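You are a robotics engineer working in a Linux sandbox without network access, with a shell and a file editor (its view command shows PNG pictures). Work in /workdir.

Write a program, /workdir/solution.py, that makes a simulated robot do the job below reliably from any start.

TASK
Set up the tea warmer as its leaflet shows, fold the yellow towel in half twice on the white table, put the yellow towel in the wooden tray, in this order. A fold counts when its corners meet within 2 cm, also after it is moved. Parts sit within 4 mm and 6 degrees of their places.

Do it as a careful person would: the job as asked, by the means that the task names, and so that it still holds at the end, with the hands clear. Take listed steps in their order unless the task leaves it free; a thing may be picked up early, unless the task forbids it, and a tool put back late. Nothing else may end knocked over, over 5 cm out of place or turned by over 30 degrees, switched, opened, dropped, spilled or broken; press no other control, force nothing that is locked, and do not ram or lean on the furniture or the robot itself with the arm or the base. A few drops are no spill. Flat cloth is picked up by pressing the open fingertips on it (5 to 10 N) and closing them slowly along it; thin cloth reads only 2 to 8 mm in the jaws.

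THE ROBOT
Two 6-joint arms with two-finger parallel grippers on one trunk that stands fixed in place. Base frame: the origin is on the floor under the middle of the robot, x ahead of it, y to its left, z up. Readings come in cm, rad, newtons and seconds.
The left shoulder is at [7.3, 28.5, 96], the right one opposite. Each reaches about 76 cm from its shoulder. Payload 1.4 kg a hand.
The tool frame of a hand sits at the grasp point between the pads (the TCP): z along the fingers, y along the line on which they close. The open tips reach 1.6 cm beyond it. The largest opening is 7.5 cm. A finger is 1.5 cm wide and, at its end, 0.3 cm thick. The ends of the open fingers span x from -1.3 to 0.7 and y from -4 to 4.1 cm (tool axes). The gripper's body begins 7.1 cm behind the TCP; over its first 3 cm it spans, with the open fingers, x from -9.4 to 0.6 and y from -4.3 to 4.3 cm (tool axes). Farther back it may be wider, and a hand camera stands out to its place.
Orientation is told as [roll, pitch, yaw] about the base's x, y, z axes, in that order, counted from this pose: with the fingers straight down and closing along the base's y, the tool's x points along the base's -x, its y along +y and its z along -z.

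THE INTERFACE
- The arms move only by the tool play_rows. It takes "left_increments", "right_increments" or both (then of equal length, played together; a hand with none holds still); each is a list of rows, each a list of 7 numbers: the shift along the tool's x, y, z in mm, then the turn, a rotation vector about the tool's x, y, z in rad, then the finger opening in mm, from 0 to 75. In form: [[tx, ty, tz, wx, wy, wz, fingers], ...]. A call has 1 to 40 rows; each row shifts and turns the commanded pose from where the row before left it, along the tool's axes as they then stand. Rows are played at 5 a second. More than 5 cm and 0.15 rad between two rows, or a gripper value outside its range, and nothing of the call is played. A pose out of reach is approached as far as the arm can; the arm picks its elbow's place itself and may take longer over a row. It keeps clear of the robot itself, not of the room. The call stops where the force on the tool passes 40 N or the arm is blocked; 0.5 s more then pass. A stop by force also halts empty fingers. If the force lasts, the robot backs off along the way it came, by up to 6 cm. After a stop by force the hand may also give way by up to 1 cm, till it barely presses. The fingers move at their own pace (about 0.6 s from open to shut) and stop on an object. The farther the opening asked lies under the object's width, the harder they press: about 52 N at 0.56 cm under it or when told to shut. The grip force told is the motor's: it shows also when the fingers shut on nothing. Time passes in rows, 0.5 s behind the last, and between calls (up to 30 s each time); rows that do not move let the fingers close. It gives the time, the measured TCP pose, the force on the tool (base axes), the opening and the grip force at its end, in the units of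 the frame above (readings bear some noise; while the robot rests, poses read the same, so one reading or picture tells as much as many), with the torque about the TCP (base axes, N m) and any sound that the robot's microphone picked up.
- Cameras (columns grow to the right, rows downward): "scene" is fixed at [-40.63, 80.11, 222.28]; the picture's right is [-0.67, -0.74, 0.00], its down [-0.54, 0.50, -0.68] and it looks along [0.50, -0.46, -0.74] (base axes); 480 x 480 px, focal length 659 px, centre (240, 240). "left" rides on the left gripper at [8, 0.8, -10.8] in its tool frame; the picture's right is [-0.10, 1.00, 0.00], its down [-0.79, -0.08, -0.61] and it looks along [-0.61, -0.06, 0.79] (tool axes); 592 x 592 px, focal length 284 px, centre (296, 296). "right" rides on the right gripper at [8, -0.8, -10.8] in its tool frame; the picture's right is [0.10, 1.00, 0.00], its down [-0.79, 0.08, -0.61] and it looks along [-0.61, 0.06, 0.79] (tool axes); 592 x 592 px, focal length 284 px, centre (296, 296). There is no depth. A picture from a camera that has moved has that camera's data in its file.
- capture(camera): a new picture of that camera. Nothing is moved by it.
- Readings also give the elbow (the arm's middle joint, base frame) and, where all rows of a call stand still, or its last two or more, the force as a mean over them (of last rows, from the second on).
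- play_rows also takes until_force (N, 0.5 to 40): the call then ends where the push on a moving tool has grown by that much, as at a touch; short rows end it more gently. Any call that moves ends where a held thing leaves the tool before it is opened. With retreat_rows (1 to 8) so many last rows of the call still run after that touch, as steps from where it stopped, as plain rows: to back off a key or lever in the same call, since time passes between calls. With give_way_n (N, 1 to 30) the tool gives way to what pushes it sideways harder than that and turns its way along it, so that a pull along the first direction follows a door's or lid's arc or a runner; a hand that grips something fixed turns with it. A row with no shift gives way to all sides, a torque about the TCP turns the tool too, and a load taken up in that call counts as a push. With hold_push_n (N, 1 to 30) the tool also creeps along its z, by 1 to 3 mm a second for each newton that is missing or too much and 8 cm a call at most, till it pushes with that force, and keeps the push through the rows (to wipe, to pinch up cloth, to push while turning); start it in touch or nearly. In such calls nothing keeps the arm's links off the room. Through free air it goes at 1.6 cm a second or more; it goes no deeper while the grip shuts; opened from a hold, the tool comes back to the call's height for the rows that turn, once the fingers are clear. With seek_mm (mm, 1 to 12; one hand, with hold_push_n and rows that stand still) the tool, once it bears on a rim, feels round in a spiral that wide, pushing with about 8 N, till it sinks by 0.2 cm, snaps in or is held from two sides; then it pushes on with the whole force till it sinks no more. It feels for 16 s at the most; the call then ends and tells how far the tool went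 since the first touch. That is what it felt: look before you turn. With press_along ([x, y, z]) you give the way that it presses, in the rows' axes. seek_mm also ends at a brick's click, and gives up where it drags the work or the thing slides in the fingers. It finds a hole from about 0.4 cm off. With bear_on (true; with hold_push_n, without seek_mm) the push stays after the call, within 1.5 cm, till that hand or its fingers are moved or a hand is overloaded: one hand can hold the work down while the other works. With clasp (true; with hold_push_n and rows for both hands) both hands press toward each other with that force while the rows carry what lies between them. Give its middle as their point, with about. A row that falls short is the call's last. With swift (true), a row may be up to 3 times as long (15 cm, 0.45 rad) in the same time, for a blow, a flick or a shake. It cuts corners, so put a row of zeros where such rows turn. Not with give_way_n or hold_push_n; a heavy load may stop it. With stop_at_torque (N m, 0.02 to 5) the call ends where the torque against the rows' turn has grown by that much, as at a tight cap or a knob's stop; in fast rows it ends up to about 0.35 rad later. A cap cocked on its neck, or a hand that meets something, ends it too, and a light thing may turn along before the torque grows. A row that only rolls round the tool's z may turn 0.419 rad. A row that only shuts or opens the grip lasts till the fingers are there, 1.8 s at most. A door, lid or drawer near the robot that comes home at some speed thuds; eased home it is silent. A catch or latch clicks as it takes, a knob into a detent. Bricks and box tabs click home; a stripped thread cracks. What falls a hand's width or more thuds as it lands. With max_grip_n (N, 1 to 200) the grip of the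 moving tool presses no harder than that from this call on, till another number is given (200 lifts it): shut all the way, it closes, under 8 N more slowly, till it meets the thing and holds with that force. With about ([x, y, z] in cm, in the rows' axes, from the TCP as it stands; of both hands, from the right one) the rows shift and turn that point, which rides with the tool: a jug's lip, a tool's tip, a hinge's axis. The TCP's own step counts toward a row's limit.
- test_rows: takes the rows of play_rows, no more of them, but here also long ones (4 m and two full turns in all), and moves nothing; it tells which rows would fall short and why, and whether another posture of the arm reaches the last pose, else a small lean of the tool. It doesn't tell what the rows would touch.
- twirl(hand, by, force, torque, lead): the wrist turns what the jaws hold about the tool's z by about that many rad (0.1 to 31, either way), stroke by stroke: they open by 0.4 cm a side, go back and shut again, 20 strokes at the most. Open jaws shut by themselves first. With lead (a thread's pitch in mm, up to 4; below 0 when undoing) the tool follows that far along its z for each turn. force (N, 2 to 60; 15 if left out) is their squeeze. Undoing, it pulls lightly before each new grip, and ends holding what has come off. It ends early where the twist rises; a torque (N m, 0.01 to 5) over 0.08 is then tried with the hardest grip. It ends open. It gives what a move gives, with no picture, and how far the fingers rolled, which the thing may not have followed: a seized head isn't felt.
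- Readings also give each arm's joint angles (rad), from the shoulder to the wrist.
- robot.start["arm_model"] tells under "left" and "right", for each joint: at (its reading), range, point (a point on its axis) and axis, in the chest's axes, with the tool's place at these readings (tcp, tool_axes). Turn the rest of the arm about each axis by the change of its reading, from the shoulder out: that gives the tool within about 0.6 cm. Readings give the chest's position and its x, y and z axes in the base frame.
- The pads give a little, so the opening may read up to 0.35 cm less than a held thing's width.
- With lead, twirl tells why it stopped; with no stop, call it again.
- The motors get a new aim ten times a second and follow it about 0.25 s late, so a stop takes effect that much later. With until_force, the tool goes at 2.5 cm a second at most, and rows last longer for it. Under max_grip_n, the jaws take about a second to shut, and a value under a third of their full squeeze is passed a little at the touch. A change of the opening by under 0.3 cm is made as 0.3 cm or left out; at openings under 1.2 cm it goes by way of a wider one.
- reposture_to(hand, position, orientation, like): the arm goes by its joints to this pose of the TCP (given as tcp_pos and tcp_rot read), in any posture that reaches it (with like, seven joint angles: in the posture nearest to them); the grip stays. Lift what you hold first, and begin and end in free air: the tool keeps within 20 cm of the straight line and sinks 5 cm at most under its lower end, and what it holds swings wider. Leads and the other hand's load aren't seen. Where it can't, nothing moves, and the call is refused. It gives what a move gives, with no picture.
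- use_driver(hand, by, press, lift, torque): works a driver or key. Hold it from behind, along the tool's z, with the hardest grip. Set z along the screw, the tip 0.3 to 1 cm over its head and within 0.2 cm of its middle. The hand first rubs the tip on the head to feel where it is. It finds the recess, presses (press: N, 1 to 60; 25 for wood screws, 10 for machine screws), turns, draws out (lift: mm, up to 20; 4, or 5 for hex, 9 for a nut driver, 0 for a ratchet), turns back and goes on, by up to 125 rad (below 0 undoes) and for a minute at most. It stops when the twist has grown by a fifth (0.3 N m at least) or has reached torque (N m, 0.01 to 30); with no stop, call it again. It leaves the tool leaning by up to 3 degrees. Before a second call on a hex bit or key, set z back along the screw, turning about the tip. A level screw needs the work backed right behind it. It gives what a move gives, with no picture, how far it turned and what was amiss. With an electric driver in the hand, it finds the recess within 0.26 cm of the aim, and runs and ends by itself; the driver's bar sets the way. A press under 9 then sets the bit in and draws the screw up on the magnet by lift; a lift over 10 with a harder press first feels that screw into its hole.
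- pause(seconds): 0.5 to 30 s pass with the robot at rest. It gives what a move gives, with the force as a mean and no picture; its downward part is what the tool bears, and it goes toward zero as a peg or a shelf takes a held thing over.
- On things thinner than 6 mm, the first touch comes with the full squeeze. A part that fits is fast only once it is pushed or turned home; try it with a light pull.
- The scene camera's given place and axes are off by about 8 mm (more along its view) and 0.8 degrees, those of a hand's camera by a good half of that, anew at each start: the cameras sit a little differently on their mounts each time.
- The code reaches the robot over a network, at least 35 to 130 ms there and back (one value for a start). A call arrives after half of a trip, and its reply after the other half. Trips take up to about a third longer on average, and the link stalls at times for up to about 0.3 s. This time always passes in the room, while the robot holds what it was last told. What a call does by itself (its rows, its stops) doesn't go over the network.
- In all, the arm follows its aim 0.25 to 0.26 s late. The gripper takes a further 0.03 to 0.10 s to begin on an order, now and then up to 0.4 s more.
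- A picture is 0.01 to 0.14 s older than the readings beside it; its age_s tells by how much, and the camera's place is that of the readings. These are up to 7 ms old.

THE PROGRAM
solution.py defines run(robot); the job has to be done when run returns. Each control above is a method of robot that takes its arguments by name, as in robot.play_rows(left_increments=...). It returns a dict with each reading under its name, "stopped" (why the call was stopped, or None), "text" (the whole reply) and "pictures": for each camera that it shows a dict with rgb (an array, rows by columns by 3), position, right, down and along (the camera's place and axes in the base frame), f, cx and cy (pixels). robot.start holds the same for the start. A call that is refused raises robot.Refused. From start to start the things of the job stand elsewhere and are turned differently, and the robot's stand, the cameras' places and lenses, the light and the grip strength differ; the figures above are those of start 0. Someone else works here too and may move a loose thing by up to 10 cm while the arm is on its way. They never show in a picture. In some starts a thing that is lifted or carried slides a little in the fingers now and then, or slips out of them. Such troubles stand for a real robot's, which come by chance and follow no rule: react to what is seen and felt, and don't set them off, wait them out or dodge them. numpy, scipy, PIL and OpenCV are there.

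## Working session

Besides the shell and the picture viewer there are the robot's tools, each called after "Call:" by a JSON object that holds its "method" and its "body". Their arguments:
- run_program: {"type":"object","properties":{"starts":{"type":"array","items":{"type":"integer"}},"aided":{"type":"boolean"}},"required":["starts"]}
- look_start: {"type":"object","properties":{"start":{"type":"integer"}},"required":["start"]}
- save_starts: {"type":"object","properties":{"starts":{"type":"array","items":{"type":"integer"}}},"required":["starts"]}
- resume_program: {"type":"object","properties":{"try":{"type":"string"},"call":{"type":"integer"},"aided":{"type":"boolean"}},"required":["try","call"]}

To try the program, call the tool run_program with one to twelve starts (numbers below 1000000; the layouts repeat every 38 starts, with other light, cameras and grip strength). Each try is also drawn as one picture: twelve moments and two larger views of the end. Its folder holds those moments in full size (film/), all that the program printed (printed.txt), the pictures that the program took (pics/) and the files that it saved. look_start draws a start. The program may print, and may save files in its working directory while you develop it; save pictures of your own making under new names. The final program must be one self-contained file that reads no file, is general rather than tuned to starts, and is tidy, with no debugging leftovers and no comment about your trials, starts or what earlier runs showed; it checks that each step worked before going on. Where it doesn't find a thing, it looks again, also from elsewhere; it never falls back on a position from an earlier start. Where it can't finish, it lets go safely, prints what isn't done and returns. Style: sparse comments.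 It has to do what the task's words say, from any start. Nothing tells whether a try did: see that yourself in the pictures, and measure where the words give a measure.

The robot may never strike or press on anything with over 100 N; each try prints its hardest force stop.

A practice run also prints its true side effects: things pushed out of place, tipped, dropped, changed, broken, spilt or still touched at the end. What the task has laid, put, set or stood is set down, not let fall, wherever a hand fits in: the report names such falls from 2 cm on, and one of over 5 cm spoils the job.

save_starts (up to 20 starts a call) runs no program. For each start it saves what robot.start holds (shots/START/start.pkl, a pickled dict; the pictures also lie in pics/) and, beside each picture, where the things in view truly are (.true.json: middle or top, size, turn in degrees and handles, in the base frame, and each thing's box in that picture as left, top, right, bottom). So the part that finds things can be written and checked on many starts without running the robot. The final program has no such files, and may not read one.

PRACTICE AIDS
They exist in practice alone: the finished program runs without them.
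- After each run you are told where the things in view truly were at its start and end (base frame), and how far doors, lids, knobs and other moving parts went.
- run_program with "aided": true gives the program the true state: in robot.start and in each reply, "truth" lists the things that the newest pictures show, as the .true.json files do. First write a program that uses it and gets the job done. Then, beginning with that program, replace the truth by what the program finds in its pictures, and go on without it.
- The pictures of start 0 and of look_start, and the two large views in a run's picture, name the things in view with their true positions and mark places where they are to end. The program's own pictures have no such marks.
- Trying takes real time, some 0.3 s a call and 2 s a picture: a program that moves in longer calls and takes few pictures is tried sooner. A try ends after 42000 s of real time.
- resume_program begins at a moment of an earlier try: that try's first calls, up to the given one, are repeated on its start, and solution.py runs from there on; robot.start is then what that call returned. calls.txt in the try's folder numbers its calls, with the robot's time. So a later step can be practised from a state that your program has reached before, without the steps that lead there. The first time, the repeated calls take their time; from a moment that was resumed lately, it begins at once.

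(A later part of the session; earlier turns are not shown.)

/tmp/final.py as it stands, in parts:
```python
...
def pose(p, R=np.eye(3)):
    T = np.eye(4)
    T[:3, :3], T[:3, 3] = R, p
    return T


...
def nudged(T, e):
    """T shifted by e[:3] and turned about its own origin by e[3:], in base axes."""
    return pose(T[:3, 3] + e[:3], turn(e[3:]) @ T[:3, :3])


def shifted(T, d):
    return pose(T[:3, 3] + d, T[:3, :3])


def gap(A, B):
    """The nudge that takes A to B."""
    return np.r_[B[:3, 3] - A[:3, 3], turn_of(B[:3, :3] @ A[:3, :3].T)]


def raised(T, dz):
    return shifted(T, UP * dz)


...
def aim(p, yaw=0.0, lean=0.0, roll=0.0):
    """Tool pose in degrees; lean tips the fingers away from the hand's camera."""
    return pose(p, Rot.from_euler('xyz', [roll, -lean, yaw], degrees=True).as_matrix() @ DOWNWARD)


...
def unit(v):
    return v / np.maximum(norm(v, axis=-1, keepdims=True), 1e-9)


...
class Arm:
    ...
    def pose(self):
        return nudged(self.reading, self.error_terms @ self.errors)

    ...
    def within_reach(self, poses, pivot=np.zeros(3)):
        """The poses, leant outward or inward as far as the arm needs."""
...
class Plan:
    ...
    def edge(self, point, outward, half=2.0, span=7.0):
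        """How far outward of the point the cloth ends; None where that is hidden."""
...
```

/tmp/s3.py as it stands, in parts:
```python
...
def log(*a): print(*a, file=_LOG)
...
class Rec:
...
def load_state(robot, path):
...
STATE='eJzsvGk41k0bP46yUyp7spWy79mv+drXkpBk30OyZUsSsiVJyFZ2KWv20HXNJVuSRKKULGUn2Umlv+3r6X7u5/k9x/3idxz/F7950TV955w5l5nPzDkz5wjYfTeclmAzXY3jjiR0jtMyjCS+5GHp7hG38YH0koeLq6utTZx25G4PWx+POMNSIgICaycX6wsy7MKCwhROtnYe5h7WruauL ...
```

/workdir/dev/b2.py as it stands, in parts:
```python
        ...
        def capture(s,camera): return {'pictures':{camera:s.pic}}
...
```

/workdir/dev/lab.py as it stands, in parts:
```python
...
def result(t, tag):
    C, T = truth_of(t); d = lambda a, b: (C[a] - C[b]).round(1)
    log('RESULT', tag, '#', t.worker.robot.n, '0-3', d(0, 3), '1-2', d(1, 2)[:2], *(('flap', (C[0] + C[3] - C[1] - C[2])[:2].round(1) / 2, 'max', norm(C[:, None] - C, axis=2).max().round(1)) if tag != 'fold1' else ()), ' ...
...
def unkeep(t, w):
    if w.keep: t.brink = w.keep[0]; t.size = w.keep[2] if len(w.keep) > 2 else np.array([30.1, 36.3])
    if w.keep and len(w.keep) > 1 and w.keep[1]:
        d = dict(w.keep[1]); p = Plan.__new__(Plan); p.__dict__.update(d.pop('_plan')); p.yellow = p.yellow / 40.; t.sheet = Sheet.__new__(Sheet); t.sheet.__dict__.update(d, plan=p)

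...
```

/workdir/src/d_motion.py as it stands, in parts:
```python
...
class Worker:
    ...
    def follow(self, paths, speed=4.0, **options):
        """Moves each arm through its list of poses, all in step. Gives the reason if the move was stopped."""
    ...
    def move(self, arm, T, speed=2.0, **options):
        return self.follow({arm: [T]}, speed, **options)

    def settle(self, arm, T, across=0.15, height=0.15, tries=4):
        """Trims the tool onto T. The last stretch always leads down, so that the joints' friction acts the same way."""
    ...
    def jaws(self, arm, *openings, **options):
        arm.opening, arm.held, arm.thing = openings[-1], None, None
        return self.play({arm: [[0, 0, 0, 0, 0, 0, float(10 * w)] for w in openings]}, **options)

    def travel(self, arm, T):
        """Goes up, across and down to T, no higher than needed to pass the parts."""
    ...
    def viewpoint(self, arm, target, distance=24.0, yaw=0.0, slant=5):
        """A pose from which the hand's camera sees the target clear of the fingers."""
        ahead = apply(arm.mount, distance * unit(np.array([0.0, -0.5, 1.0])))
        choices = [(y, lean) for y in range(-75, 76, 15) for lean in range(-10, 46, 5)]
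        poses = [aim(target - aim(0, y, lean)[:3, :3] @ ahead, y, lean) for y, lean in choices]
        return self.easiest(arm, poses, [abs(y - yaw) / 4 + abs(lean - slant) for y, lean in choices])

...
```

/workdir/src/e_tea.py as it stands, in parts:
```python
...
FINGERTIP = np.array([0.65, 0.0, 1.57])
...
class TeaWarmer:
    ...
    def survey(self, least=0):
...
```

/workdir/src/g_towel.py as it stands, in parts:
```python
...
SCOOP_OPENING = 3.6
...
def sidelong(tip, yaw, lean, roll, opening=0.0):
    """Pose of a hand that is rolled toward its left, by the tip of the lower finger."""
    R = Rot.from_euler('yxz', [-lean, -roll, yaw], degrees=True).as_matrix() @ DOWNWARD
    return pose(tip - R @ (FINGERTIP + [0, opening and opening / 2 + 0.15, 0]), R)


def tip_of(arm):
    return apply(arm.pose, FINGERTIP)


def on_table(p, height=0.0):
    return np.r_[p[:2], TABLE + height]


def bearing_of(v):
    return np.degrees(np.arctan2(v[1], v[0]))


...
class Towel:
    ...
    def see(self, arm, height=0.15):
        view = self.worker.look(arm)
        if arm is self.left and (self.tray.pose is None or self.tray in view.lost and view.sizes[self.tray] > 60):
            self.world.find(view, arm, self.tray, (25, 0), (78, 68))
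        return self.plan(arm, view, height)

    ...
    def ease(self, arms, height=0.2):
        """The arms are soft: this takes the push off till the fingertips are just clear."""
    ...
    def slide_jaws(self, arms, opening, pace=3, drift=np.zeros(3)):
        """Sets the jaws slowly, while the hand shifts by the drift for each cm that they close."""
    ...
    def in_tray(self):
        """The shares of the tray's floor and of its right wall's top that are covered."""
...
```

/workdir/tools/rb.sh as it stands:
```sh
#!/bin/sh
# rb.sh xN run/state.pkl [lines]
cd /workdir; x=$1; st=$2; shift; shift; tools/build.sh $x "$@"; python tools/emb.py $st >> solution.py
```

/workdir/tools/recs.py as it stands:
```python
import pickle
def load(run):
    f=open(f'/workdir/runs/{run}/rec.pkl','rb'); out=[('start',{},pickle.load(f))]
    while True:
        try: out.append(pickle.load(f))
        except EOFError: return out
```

View /workdir/view/m.png

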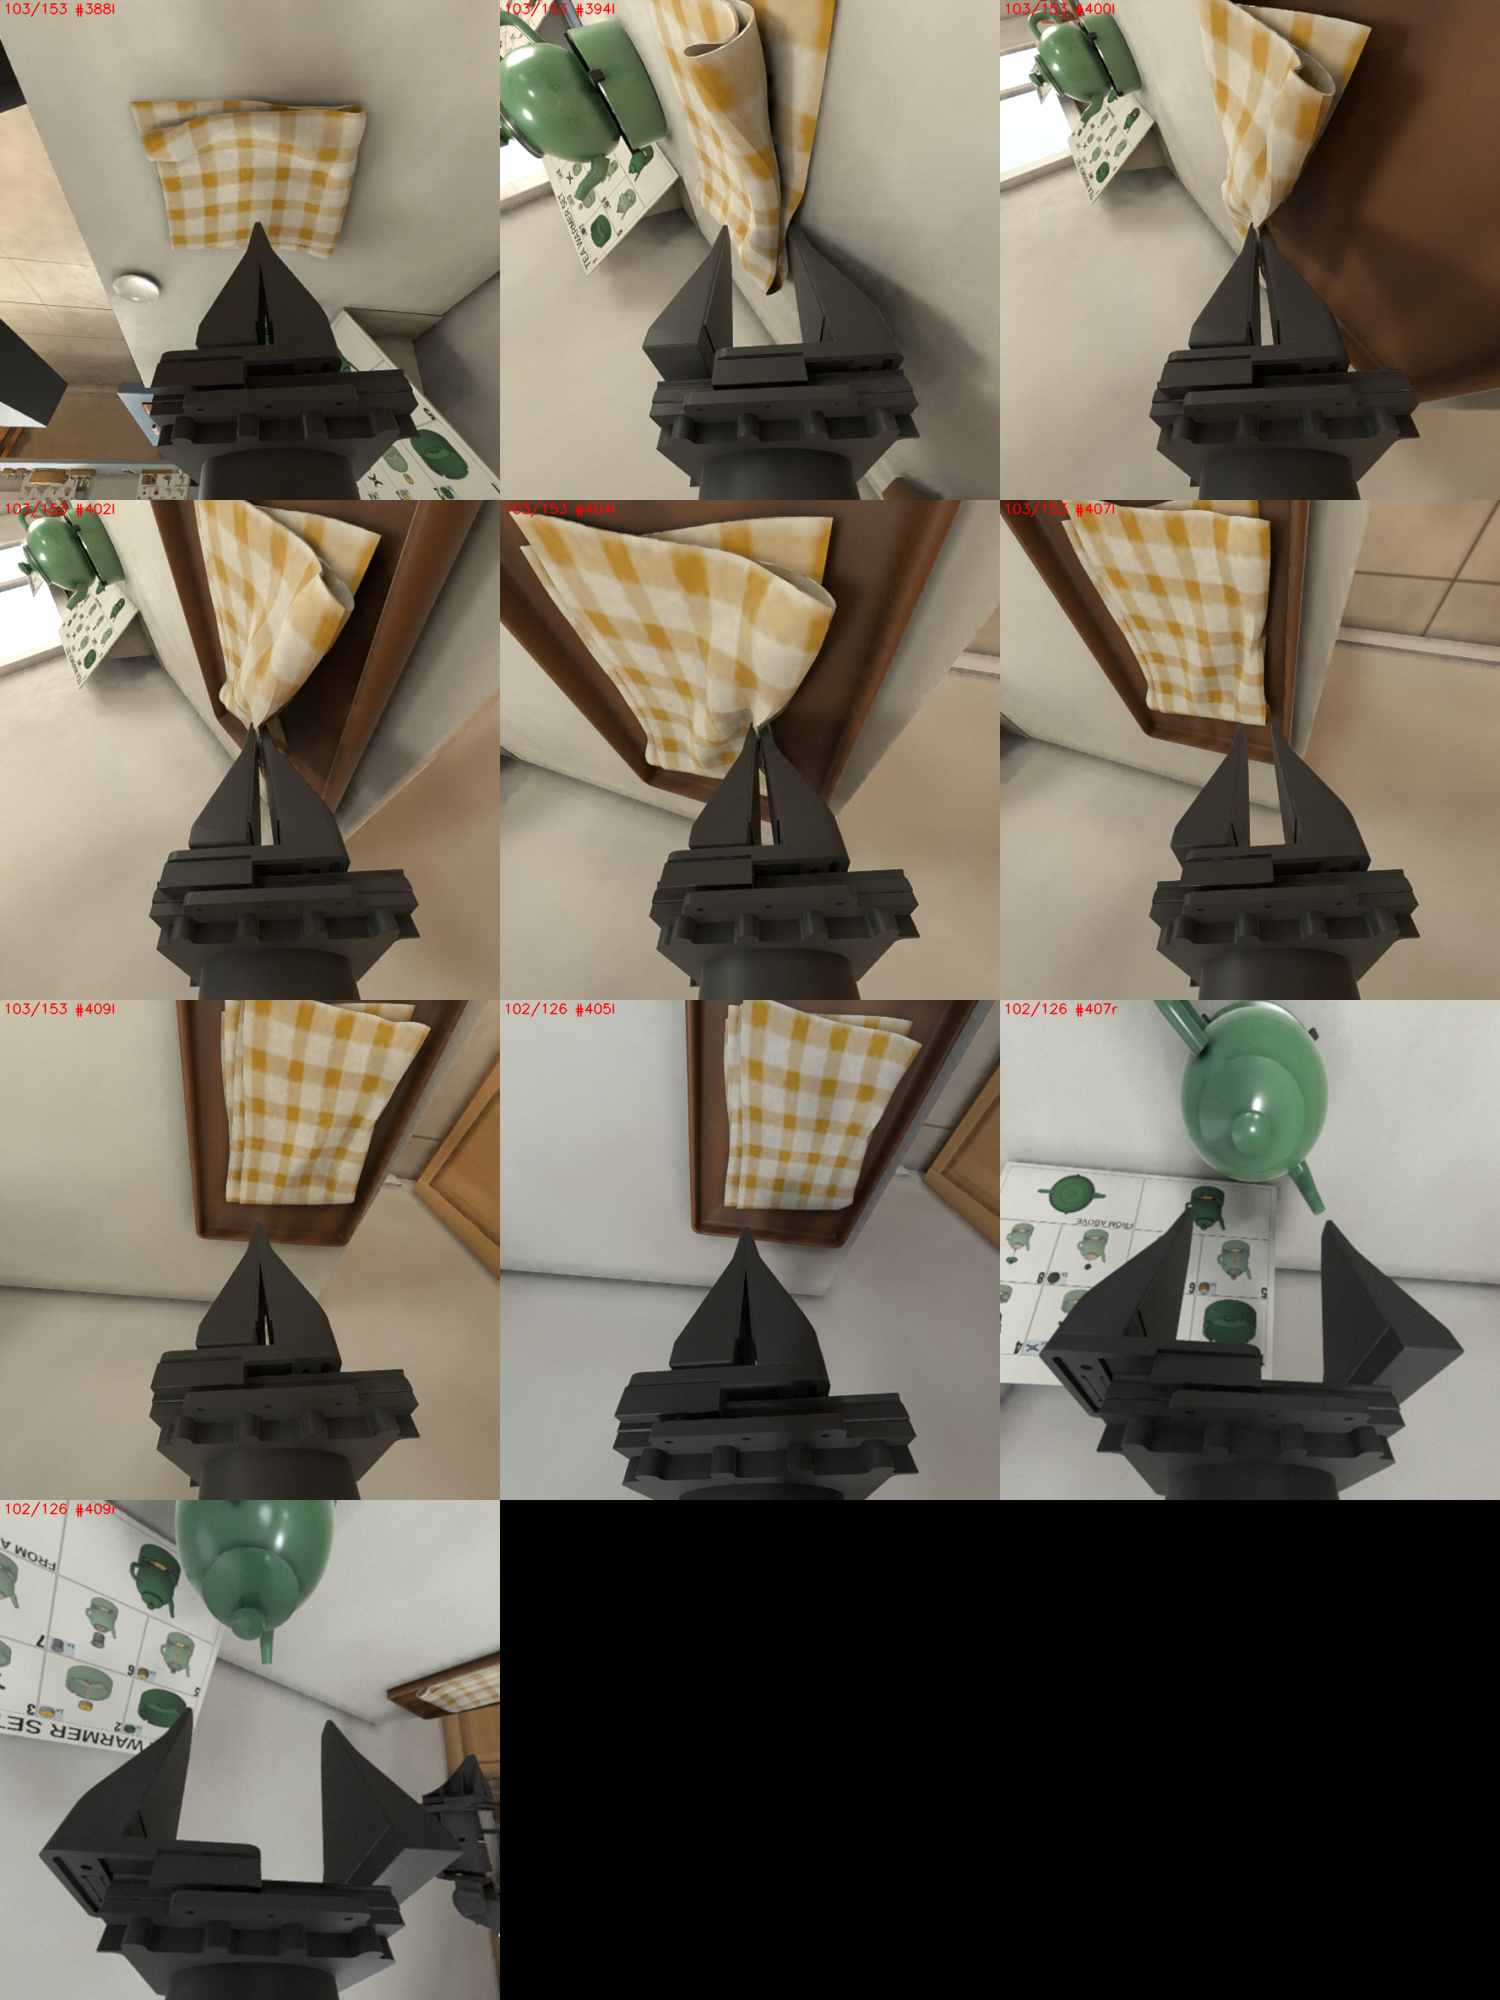

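```bash
cd /workdir && sed -n '1,60p' dev/lab.py | cut -c1-200 | sed -n '10,11p;17,22p;34,38p;43,56p'; cat tools/build.sh; cat tools/emb.py | cut -c1-200
cat > dev/x22.py <<'EOF'
def drag(self, inside=1.2, roll=58, high=5.5, drift=0.0, aside=0.0, opening=SCOOP_OPENING, fine=False, speed=1.2, roll2=None, flatten=0):
    worker, arm, C = self.worker, self.left, self.corners
    roll2 = roll2 or roll
    out, point = unit(C[0] + C[3] - C[1] - C[2]), (C[0] + C[3]) / 2 + aside * unit(C[0] - C[3])
    arm.opening, yaw = 0.0, bearing_of(out) - 90
    worker.travel(arm, worker.viewpoint(arm, on_table(point - 2 * out), 22, yaw - 90))
    beyond = self.see(arm, 0.8).edge(point, out)
    point, arm.opening = point + out * beyond, opening
    def snap(tag):
        if fine: worker.robot.capture(camera='right')
        worker.robot.capture(camera='left'); result(self, tag)
    if fine:
        r = self.right; r.opening = 0.0
        worker.travel(r, r.within_reach([aim((30, -8, 86), 60, 35)])[0])
    snap('before')
    def hand(ahead, z):
        return arm.within_reach([sidelong(on_table(point + out * ahead, z), yaw, 15, roll, opening)], FINGERTIP)[0]
    worker.travel(arm, hand(2, 5))
    worker.move(arm, hand(1.2, 2))
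    worker.settle(arm, hand(1.2, 0.6), 0.2, 0.3, 2)
    push = dict(hold_push_n=2, press_along=(-arm.pose[2, :3]).tolist())
    worker.jaws(arm, *[opening] * 6, **push)
    worker.move(arm, shifted(arm.pose, np.r_[-out * (1.2 + inside), 0]), 0.5, **push)
    snap('under')
    self.ease([arm])
    self.slide_jaws([arm], 0.0, 2, -np.r_[out, 0] * drift * np.cos(np.radians(roll)) / 2)
    snap('taken %.2f' % arm.width)
    middle = self.tray.pose[0, 3]
    rim, inward = self.rim(np.clip(tip_of(arm)[0], middle - 1, middle + 1))
    log('RESULT grip', tip_of(arm), rim, inward, out)
    def over(u, z, roll):
        return sidelong(on_table(rim + u * inward, z), bearing_of(inward) - 90, 15, roll)
    path = [raised(arm.pose, 1), over(-7, 3, roll2), over(-2, high, roll2), over(8, high, roll2), over(15.5, high - 0.5, roll2)]
    if fine:
        path = path[:1] + [nudged(path[0], gap(path[0], path[1]) * .4)] + path[1:3] + [over(3, high, roll2)] + path[3:4] + [over(12, high - .3, roll2)] + path[4:]
        for i, T in enumerate(path):
            worker.follow({arm: arm.within_reach([T], FINGERTIP)}, speed); snap('step %d' % i)
    else:
        worker.follow({arm: arm.within_reach(path[:2], FINGERTIP)}, speed); snap('before rim')
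        worker.follow({arm: arm.within_reach(path[2:], FINGERTIP)}, speed); snap('inside')
    worker.follow({arm: arm.within_reach([over(14.9, 3, 25), over(14.7, 1.8, 20)], FINGERTIP)}, 1.0)
    self.slide_jaws([arm], 1.6, 1)
    worker.follow({arm: arm.within_reach([shifted(arm.pose, np.r_[inward * u, z]) for u, z in ((1, 1.5), (3.5, 3.5), (5, 8))], FINGERTIP)}, 1.0)
    self.in_tray(); result(self, 'end')
def run(robot):
    robot = Rec(robot)
    try:
        w = load_state(robot, STATE); t = Towel(w); t.corners = w.corners; unkeep(t, w)
        t.survey(0.8, 1)
        drag(t, **K)
    except Exception:
        log(traceback.format_exc()); print(traceback.format_exc()[-100:])
K = {}
EOF
tools/rb.sh x22 runs/103_start153/state2.pkl "K=dict(fine=True)"; sed -n 384,390p runs/103_start153/calls.txt | cut -c1-150; grep -E 'RESULT turned|STATE state2' runs/102_start126/dev.txt runs/103_start138/dev.txt runs/102_start120/dev.txt
```

```text
def truth_of(t):
    r = t.worker.robot; T = r.truth.get('yellow towel', dict(own_corners=np.zeros((4, 3)), top_z=0)); return np.array(T['own_corners']), T
def quick_start(robot):
    """Calibrates the right arm on the loose parts and pretends that the stack stands."""
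    w = Worker(robot); w.calibrate(w.left); w.calibrate(w.right); w.park(w.left); tea = TeaWarmer(w)
    for x, y, z, yaw, lean in SEARCH_POSES[:3] + [(42, -14, 98, 25, 20), (34, -8, 96, -15, 5)]:
        w.travel(w.right, aim((x, y, z), yaw, lean)); tea.look()
    w.park(w.right); pretend(w); return w
def debug_step(w, tea, t, left):
    k = 5 - left
    if 1 <= k <= 3: result(t, ('fold1', 'fold2', 'end')[k - 1])
    if k in (0, 4): w.robot.capture(camera='scene'); log_truth(w.robot, w)
    w.corners = t.corners; w.keep = t.brink, pack_sheet(t.sheet), t.size; save_state(w, 'state%d.pkl' % k)
def pack_sheet(s):
    if s is None: return None
    d = dict(s.__dict__); p = d.pop('plan'); d['_plan'] = dict(seen=p.seen, cloth=p.cloth, yellow=np.uint8(np.clip(p.yellow * morph(p.cloth, cv2.MORPH_DILATE, 1) * 40, 0, 255))); return d
def unkeep(t, w):
    if w.keep: t.brink = w.keep[0]; t.size = w.keep[2] if len(w.keep) > 2 else np.array([30.1, 36.3])
    if w.keep and len(w.keep) > 1 and w.keep[1]:
        d = dict(w.keep[1]); p = Plan.__new__(Plan); p.__dict__.update(d.pop('_plan')); p.yellow = p.yellow / 40.; t.sheet = Sheet.__new__(Sheet); t.sheet.__dict__.update(d, plan=p)

TRIALS = []
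def debug_again(t):
    if not TRIALS: return False
    globals().update(TRIALS.pop(0)); return True
#!/bin/sh
cd /workdir; x=$1; shift; cat src/*.py dev/rec.py dev/lab.py dev/$x.py > solution.py; for l in "$@"; do echo "$l" >> solution.py; done; python -m py_compile solution.py
import sys,zlib,base64
print('STATE=%r'%base64.b64encode(zlib.compress(open('/workdir/runs/'+sys.argv[1].removeprefix('runs/'),'rb').read())).decode())
384 500.9 s play_rows
385 503.4 s play_rows
386 503.5 s capture
387 506.8 s play_rows
388 506.9 s capture
389 512.8 s play_rows
390 513.8 s play_rows
runs/102_start126/dev.txt:STATE state2.pkl call 363
runs/102_start126/dev.txt:RESULT turned # 382 0-3 [-0.4  0.1  0.3] 1-2 [ 0.7 -0.2] flap [-0.45  0.25] max 1.3 top 2.4
runs/103_start138/dev.txt:STATE state2.pkl call 430
runs/103_start138/dev.txt:RESULT turned # 451 0-3 [-0.8  0.4  0.3] 1-2 [0.6 0.1] flap [-0.8   0.15] max 1.7 top 2.8
runs/102_start120/dev.txt:STATE state2.pkl call 340
runs/102_start120/dev.txt:RESULT turned # 360 0-3 [-0.4  0.8  0.3] 1-2 [ 1.2 -0.1] flap [-0.3  -0.15] max 1.3 top 2.0
```

Call:
{"method": "resume_program", "body": {"try": "103_start153", "call": 386, "aided": true}}

```text
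start 153: the program ran to its end; ended at 559 s after 49 calls; force stops 0; side effects: none; picture: runs/104_start153/film.png
truly, at the start (base frame, cm): green tea warmer middle [49.0, -24.5, 76.5], turned -45.0 degrees; tealight middle [37.5, -28.0, 74.8], turned -90.0 degrees; cross grate middle [33.6, -41.2, 74.6], turned -54.0 degrees; green teapot middle [48.4, -49.0, 78.4], turned -174.0 degrees; ginger piece middle [37.0, -22.2, 74.8], turned -85.0 degrees; steel infuser middle [52.2, -36.5, 77.0], turned -101.0 degrees; blooming tea ball middle [30.6, -19.1, 76.0], turned -87.0 degrees; green teapot lid middle [31.6, -55.9, 75.9], turned -101.0 degrees; yellow towel middle [46.5, 2.9, 74.1], its own corners [[30.4, 21.2, 74.2], [31.6, -15.0, 74.3], [61.7, -14.9, 74.1], [60.5, 21.4, 74.1]], 100% lying open; white table top [51.5, -8.0, 74.0], turned -90.0 degrees; towel tray top [45.1, 33.1, 74.5], turned 3.0 degrees; little dish middle [30.6, -19.1, 74.6], turned -87.0 degrees; lower tree half middle [40.5, -76.1, 78.7], turned -90.0 degrees; gingerbread roof middle [26.5, -80.5, 75.2], turned 0.0 degrees; gingerbread fence middle [35.5, -80.5, 76.9], turned -90.0 degrees; wooden tray middle [45.1, 33.1, 75.2], turned 3.0 degrees
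truly, at the end (base frame, cm): green tea warmer middle [49.0, -24.5, 76.5], turned -45.0 degrees; cross grate middle [49.0, -24.5, 78.8], turned -45.0 degrees; green teapot middle [48.8, -24.6, 83.8], turned -135.0 degrees; green teapot lid middle [49.0, -24.3, 89.6], turned -81.0 degrees; yellow towel middle [43.5, 33.3, 75.1], its own corners [[35.1, 25.5, 75.3], [36.3, 25.0, 74.6], [35.7, 25.3, 74.8], [35.3, 26.2, 75.0]], 26% lying open; white table top [51.5, -8.0, 74.0], turned -90.0 degrees; towel tray top [45.1, 32.9, 74.5], turned 3.0 degrees; little dish middle [30.6, -19.1, 74.6], turned -87.0 degrees; wooden tray middle [45.1, 32.9, 75.2], turned 3.0 degrees
```

```bash
cd /workdir; grep -E '^RESULT' runs/104_start153/dev.txt | cut -c1-200; python tools/pm.py 4 400 full 104_start153:392-440r
```

```text
RESULT before # 370 0-3 [-0.6 -0.1  0.4] 1-2 [ 0.5 -0.1] flap [-0.85  0.2 ] max 1.6 top 3.6
RESULT under # 377 0-3 [-0.6 -0.1  0.4] 1-2 [ 0.5 -0.1] flap [-0.85  0.2 ] max 1.6 top 3.6
RESULT taken 0.28 # 383 0-3 [-0.5 -0.2  0.3] 1-2 [ 0.5 -0.1] flap [-0.8   0.25] max 1.4 top 4.1
RESULT grip [42.61  3.13 76.14] [43.58 23.67] [-0.08  1.  ] [-0.16  0.99]
RESULT step 0 # 386 0-3 [-0.5 -0.2  0.3] 1-2 [ 0.5 -0.1] flap [-0.8   0.25] max 1.4 top 4.4
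RESULT step 1 # 389 0-3 [-0.5 -0.2  0.3] 1-2 [ 0.6 -0.1] flap [-0.75  0.35] max 1.5 top 4.4
RESULT step 2 # 392 0-3 [-0.5 -0.1  0.3] 1-2 [ 0.6 -0.1] flap [-0.75  0.4 ] max 1.5 top 4.5
RESULT step 3 # 395 0-3 [-0.5 -0.2  0.3] 1-2 [ 0.5 -0.2] flap [-0.8  0.5] max 1.5 top 5.9
RESULT step 4 # 398 0-3 [-0.5 -0.2  0.3] 1-2 [ 0.6 -0.1] flap [-0.85  0.55] max 1.6 top 7.4
RESULT step 5 # 401 0-3 [-0.4 -0.4  0.2] 1-2 [ 0.6 -0.4] flap [-0.9  0.4] max 2.2 top 6.6
RESULT step 6 # 404 0-3 [-0.4 -0.6  0.4] 1-2 [ 0.5 -0.3] flap [-0.85  0.65] max 1.4 top 6.3
RESULT step 7 # 407 0-3 [-0.3 -0.6  0.2] 1-2 [ 0.6 -0.3] flap [-0.85  0.85] max 1.7 top 6.1
RESULT end # 412 0-3 [-0.2 -0.7  0.3] 1-2 [ 0.6 -0.3] flap [-0.8  0.7] max 1.6 top 4.6
```

View /workdir/view/m.png

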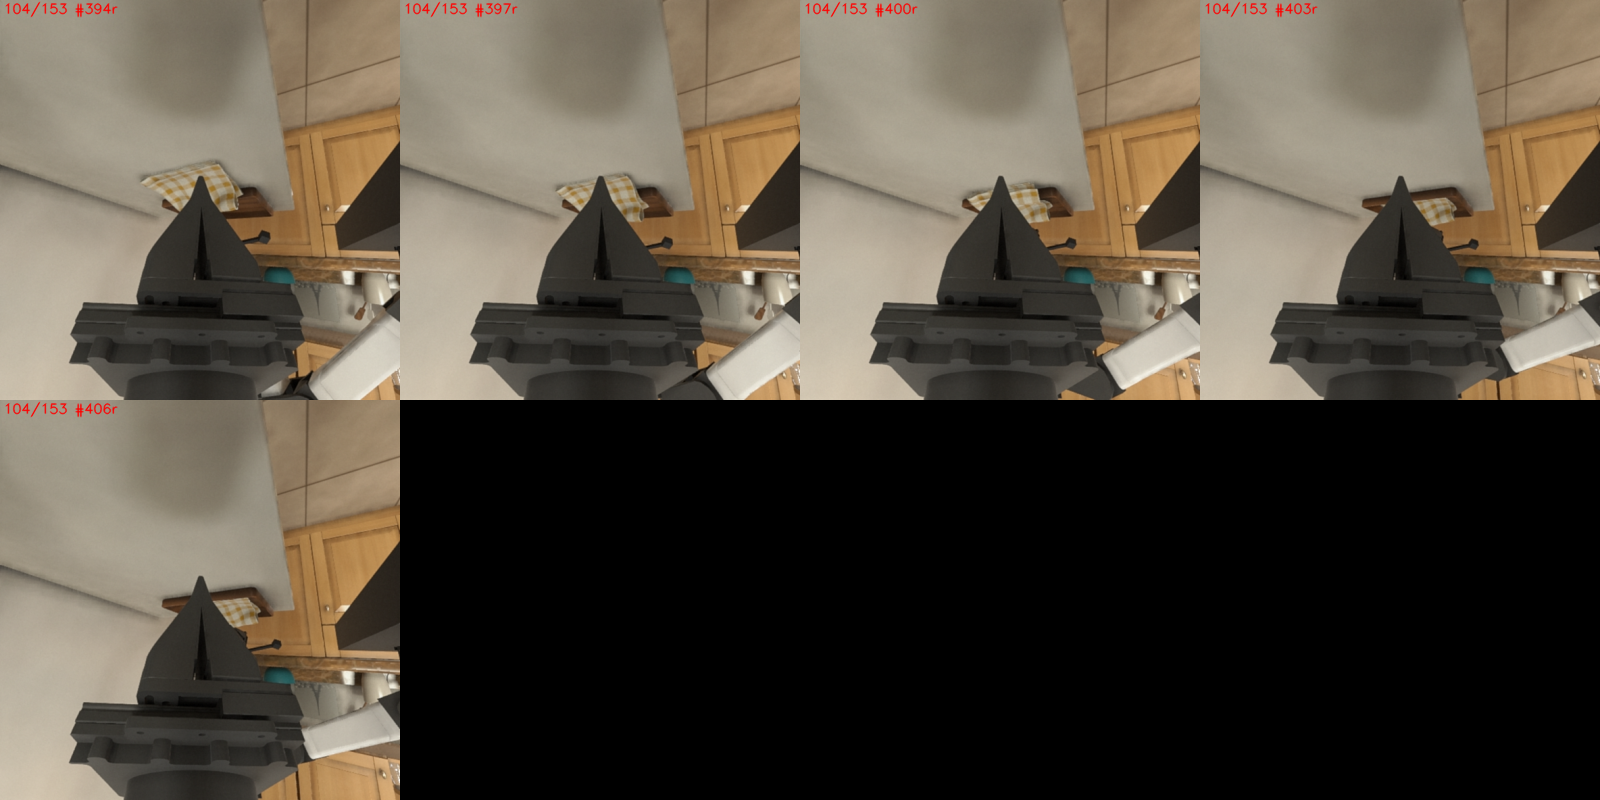

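```bash
cd /workdir && sed -n '/RESULT before/,/RESULT taken/p' runs/104_start153/dev.txt | cut -c1-200; python tools/pm.py 3 500 100,0,500,400 103_start153:394,400 102_start126:390,396 104_start153:377,383,395,398,412
```

```text
RESULT before # 370 0-3 [-0.6 -0.1  0.4] 1-2 [ 0.5 -0.1] flap [-0.85  0.2 ] max 1.6 top 3.6
  #371 t522 l n20 [42.14  6.41 83.04] [-62. -13.  21.] F [1.2, 0.2, 0.6] w 3.6 0.2    2.9s
   travel left [42.02  7.65 81.55] 9 height 84.5 miss [-0.41  0.42 -0.64]
  #372 t523 l n2 [41.96  6.1  79.29] [-61. -13.  21.] F [0.3, 0.2, 1.7] w 3.6 0.1    1.0s
  #373 t524 l n3 [41.8   6.03 78.21] [-61. -13.  21.] F [-0.6, 0.8, -0.2] w 3.6 0.0    0.8s
  #374 t526 l n6 [41.85  5.99 77.64] [-62. -13.  21.] F [-1.5, 1.2, 3.2] w 3.59 0.1 {'hold_push_n': 2}   1.2s
  #375 t528 l n5 [42.73  4.05 77.75] [-62. -13.  22.] F [-0.2, 1.4, 0.7] w 3.6 0.1 {'hold_push_n': 2}   2.6s
  #376 capture {'camera': 'right'} 0.9s
  #377 capture {'camera': 'left'} 0.8s
RESULT under # 377 0-3 [-0.6 -0.1  0.4] 1-2 [ 0.5 -0.1] flap [-0.85  0.2 ] max 1.6 top 3.6
  #378 t529 l n1 [42.59  3.82 77.79] [-62. -13.  21.] F [0.6, 1.0, 0.2] w 3.6 0.0    2.4s
  #379 t529 l n1 [42.56  3.81 77.82] [-62. -13.  21.] F [1.2, 0.5, 0.5] w 3.6 0.0    2.5s
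  #380 t530 l n1 [42.36  3.73 78.02] [-61. -13.  21.] F [0.8, 0.5, -1.4] w 3.6 0.0    2.8s
  #381 t533 l n10 [42.3   3.68 78.06] [-61. -13.  21.] F [-0.3, 1.5, -0.5] w 0.28 59.4 {'max_grip_n': 200}   12.1s
  #382 capture {'camera': 'right'} 0.9s
  #383 capture {'camera': 'left'} 0.9s
RESULT taken 0.28 # 383 0-3 [-0.5 -0.2  0.3] 1-2 [ 0.5 -0.1] flap [-0.8   0.25] max 1.4 top 4.1
```

View /workdir/view/m.png

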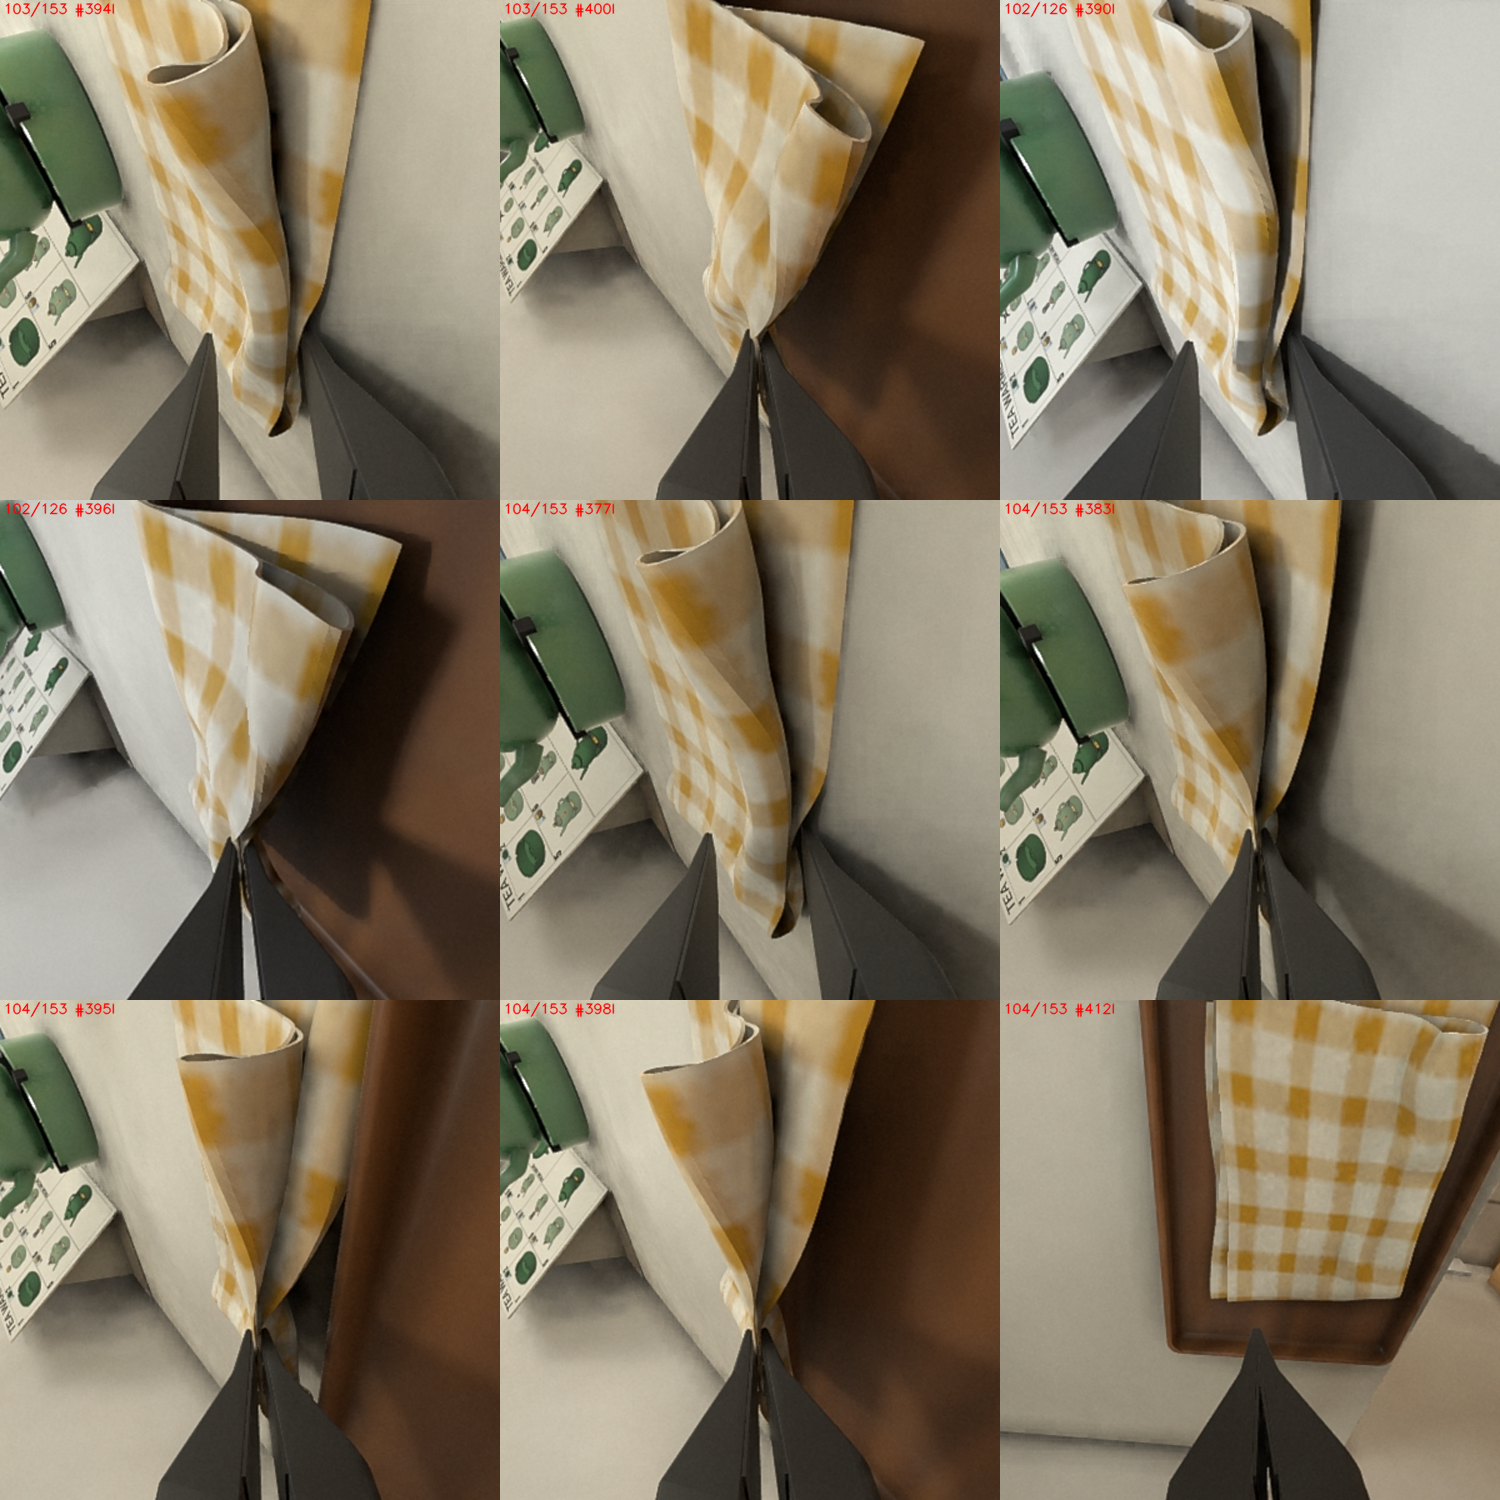

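```bash
cd /workdir && tools/rb.sh x22 runs/103_start153/state2.pkl "K=dict(aside=0.4)"
```

```text
(no output)
```

Call:
{"method": "resume_program", "body": {"try": "103_start153", "call": 386, "aided": true}}

```text
start 153: the program ran to its end; ended at 549 s after 26 calls; force stops 0; side effects: none; picture: runs/105_start153/film.png
truly, at the start (base frame, cm): green tea warmer middle [49.0, -24.5, 76.5], turned -45.0 degrees; tealight middle [37.5, -28.0, 74.8], turned -90.0 degrees; cross grate middle [33.6, -41.2, 74.6], turned -54.0 degrees; green teapot middle [48.4, -49.0, 78.4], turned -174.0 degrees; ginger piece middle [37.0, -22.2, 74.8], turned -85.0 degrees; steel infuser middle [52.2, -36.5, 77.0], turned -101.0 degrees; blooming tea ball middle [30.6, -19.1, 76.0], turned -87.0 degrees; green teapot lid middle [31.6, -55.9, 75.9], turned -101.0 degrees; yellow towel middle [46.5, 2.9, 74.1], its own corners [[30.4, 21.2, 74.2], [31.6, -15.0, 74.3], [61.7, -14.9, 74.1], [60.5, 21.4, 74.1]], 100% lying open; white table top [51.5, -8.0, 74.0], turned -90.0 degrees; towel tray top [45.1, 33.1, 74.5], turned 3.0 degrees; little dish middle [30.6, -19.1, 74.6], turned -87.0 degrees; lower tree half middle [40.5, -76.1, 78.7], turned -90.0 degrees; gingerbread roof middle [26.5, -80.5, 75.2], turned 0.0 degrees; gingerbread fence middle [35.5, -80.5, 76.9], turned -90.0 degrees; wooden tray middle [45.1, 33.1, 75.2], turned 3.0 degrees
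truly, at the end (base frame, cm): green tea warmer middle [49.0, -24.5, 76.5], turned -45.0 degrees; tealight middle [48.9, -24.5, 75.4], turned -89.0 degrees; cross grate middle [49.0, -24.5, 78.8], turned -45.0 degrees; green teapot middle [48.8, -24.6, 83.8], turned -135.0 degrees; green teapot lid middle [49.0, -24.3, 89.6], turned -81.0 degrees; yellow towel middle [44.0, 33.3, 75.1], its own corners [[36.1, 24.9, 75.3], [37.4, 24.5, 74.6], [36.8, 24.8, 74.8], [36.3, 25.7, 75.0]], 26% lying open; white table top [51.5, -8.0, 74.0], turned -90.0 degrees; towel tray top [45.1, 32.9, 74.5], turned 3.0 degrees; wooden tray middle [45.1, 32.9, 75.2], turned 3.0 degrees; little dish middle [30.6, -19.1, 74.6], turned -87.0 degrees; lower tree half middle [40.5, -76.1, 78.7], turned -90.0 degrees
```

```bash
cd /workdir && grep -hE '^RESULT' runs/105_*/dev.txt | cut -c8-130; tools/rb.sh x22 runs/103_start153/state2.pkl "K=dict(aside=0.4,drift=1,inside=0.9)"
```

```text
before # 368 0-3 [-0.6 -0.1  0.4] 1-2 [ 0.5 -0.1] flap [-0.85  0.2 ] max 1.6 top 3.6
under # 374 0-3 [-0.6 -0.1  0.4] 1-2 [ 0.5 -0.1] flap [-0.85  0.2 ] max 1.6 top 3.6
taken 0.27 # 380 0-3 [-0.6 -0.1  0.3] 1-2 [ 0.6 -0.1] flap [-0.8  0.2] max 1.5 top 4.0
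grip [42.15  2.79 76.37] [43.59 23.67] [-0.08  1.  ] [-0.16  0.99]
before rim # 382 0-3 [-0.5 -0.1  0.3] 1-2 [ 0.5 -0.1] flap [-0.8  0.3] max 1.5 top 4.4
inside # 384 0-3 [-0.3 -0.7  0.2] 1-2 [ 0.6 -0.4] flap [-0.85  0.75] max 1.7 top 6.1
end # 389 0-3 [-0.2 -0.8  0.3] 1-2 [ 0.6 -0.3] flap [-0.9   0.65] max 1.7 top 4.6
```

Call:
{"method": "resume_program", "body": {"try": "103_start153", "call": 386, "aided": true}}

```text
start 153: the program ran to its end; ended at 547 s after 25 calls; force stops 0; side effects: none; picture: runs/106_start153/film.png
truly, at the start (base frame, cm): green tea warmer middle [49.0, -24.5, 76.5], turned -45.0 degrees; tealight middle [37.5, -28.0, 74.8], turned -90.0 degrees; cross grate middle [33.6, -41.2, 74.6], turned -54.0 degrees; green teapot middle [48.4, -49.0, 78.4], turned -174.0 degrees; ginger piece middle [37.0, -22.2, 74.8], turned -85.0 degrees; steel infuser middle [52.2, -36.5, 77.0], turned -101.0 degrees; blooming tea ball middle [30.6, -19.1, 76.0], turned -87.0 degrees; green teapot lid middle [31.6, -55.9, 75.9], turned -101.0 degrees; yellow towel middle [46.5, 2.9, 74.1], its own corners [[30.4, 21.2, 74.2], [31.6, -15.0, 74.3], [61.7, -14.9, 74.1], [60.5, 21.4, 74.1]], 100% lying open; white table top [51.5, -8.0, 74.0], turned -90.0 degrees; towel tray top [45.1, 33.1, 74.5], turned 3.0 degrees; little dish middle [30.6, -19.1, 74.6], turned -87.0 degrees; lower tree half middle [40.5, -76.1, 78.7], turned -90.0 degrees; gingerbread roof middle [26.5, -80.5, 75.2], turned 0.0 degrees; gingerbread fence middle [35.5, -80.5, 76.9], turned -90.0 degrees; wooden tray middle [45.1, 33.1, 75.2], turned 3.0 degrees
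truly, at the end (base frame, cm): green tea warmer middle [49.0, -24.5, 76.5], turned -45.0 degrees; tealight middle [48.9, -24.5, 75.4], turned -89.0 degrees; cross grate middle [49.0, -24.5, 78.8], turned -45.0 degrees; green teapot middle [48.8, -24.6, 83.8], turned -135.0 degrees; green teapot lid middle [49.0, -24.3, 89.6], turned -81.0 degrees; yellow towel middle [44.2, 33.5, 75.1], its own corners [[35.9, 25.7, 75.2], [37.1, 25.1, 74.6], [36.6, 25.4, 74.8], [36.2, 26.0, 75.0]], 27% lying open; white table top [51.5, -8.0, 74.0], turned -90.0 degrees; towel tray top [45.1, 32.9, 74.5], turned 3.0 degrees; wooden tray middle [45.1, 32.9, 75.2], turned 3.0 degrees; little dish middle [30.6, -19.1, 74.6], turned -87.0 degrees; lower tree half middle [40.5, -76.1, 78.7], turned -90.0 degrees
```

```bash
cd /workdir && grep -hE '^RESULT' runs/106_*/dev.txt | cut -c8-130
```

```text
before # 368 0-3 [-0.6 -0.1  0.4] 1-2 [ 0.5 -0.1] flap [-0.85  0.2 ] max 1.6 top 3.6
under # 374 0-3 [-0.6 -0.1  0.4] 1-2 [ 0.5 -0.1] flap [-0.85  0.2 ] max 1.6 top 3.6
taken 0.27 # 379 0-3 [-0.4 -0.2  0.3] 1-2 [ 0.6 -0.1] flap [-0.8   0.25] max 1.4 top 4.0
grip [42.23  2.51 76.26] [43.57 23.67] [-0.08  1.  ] [-0.16  0.99]
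before rim # 381 0-3 [-0.5 -0.1  0.3] 1-2 [ 0.5 -0.1] flap [-0.8  0.3] max 1.5 top 4.9
inside # 383 0-3 [-0.3 -0.3  0.2] 1-2 [ 0.5 -0.2] flap [-0.8   0.65] max 1.5 top 6.1
end # 388 0-3 [-0.3 -0.3  0.2] 1-2 [ 0.5 -0.3] flap [-0.8  0.6] max 1.5 top 4.3
```

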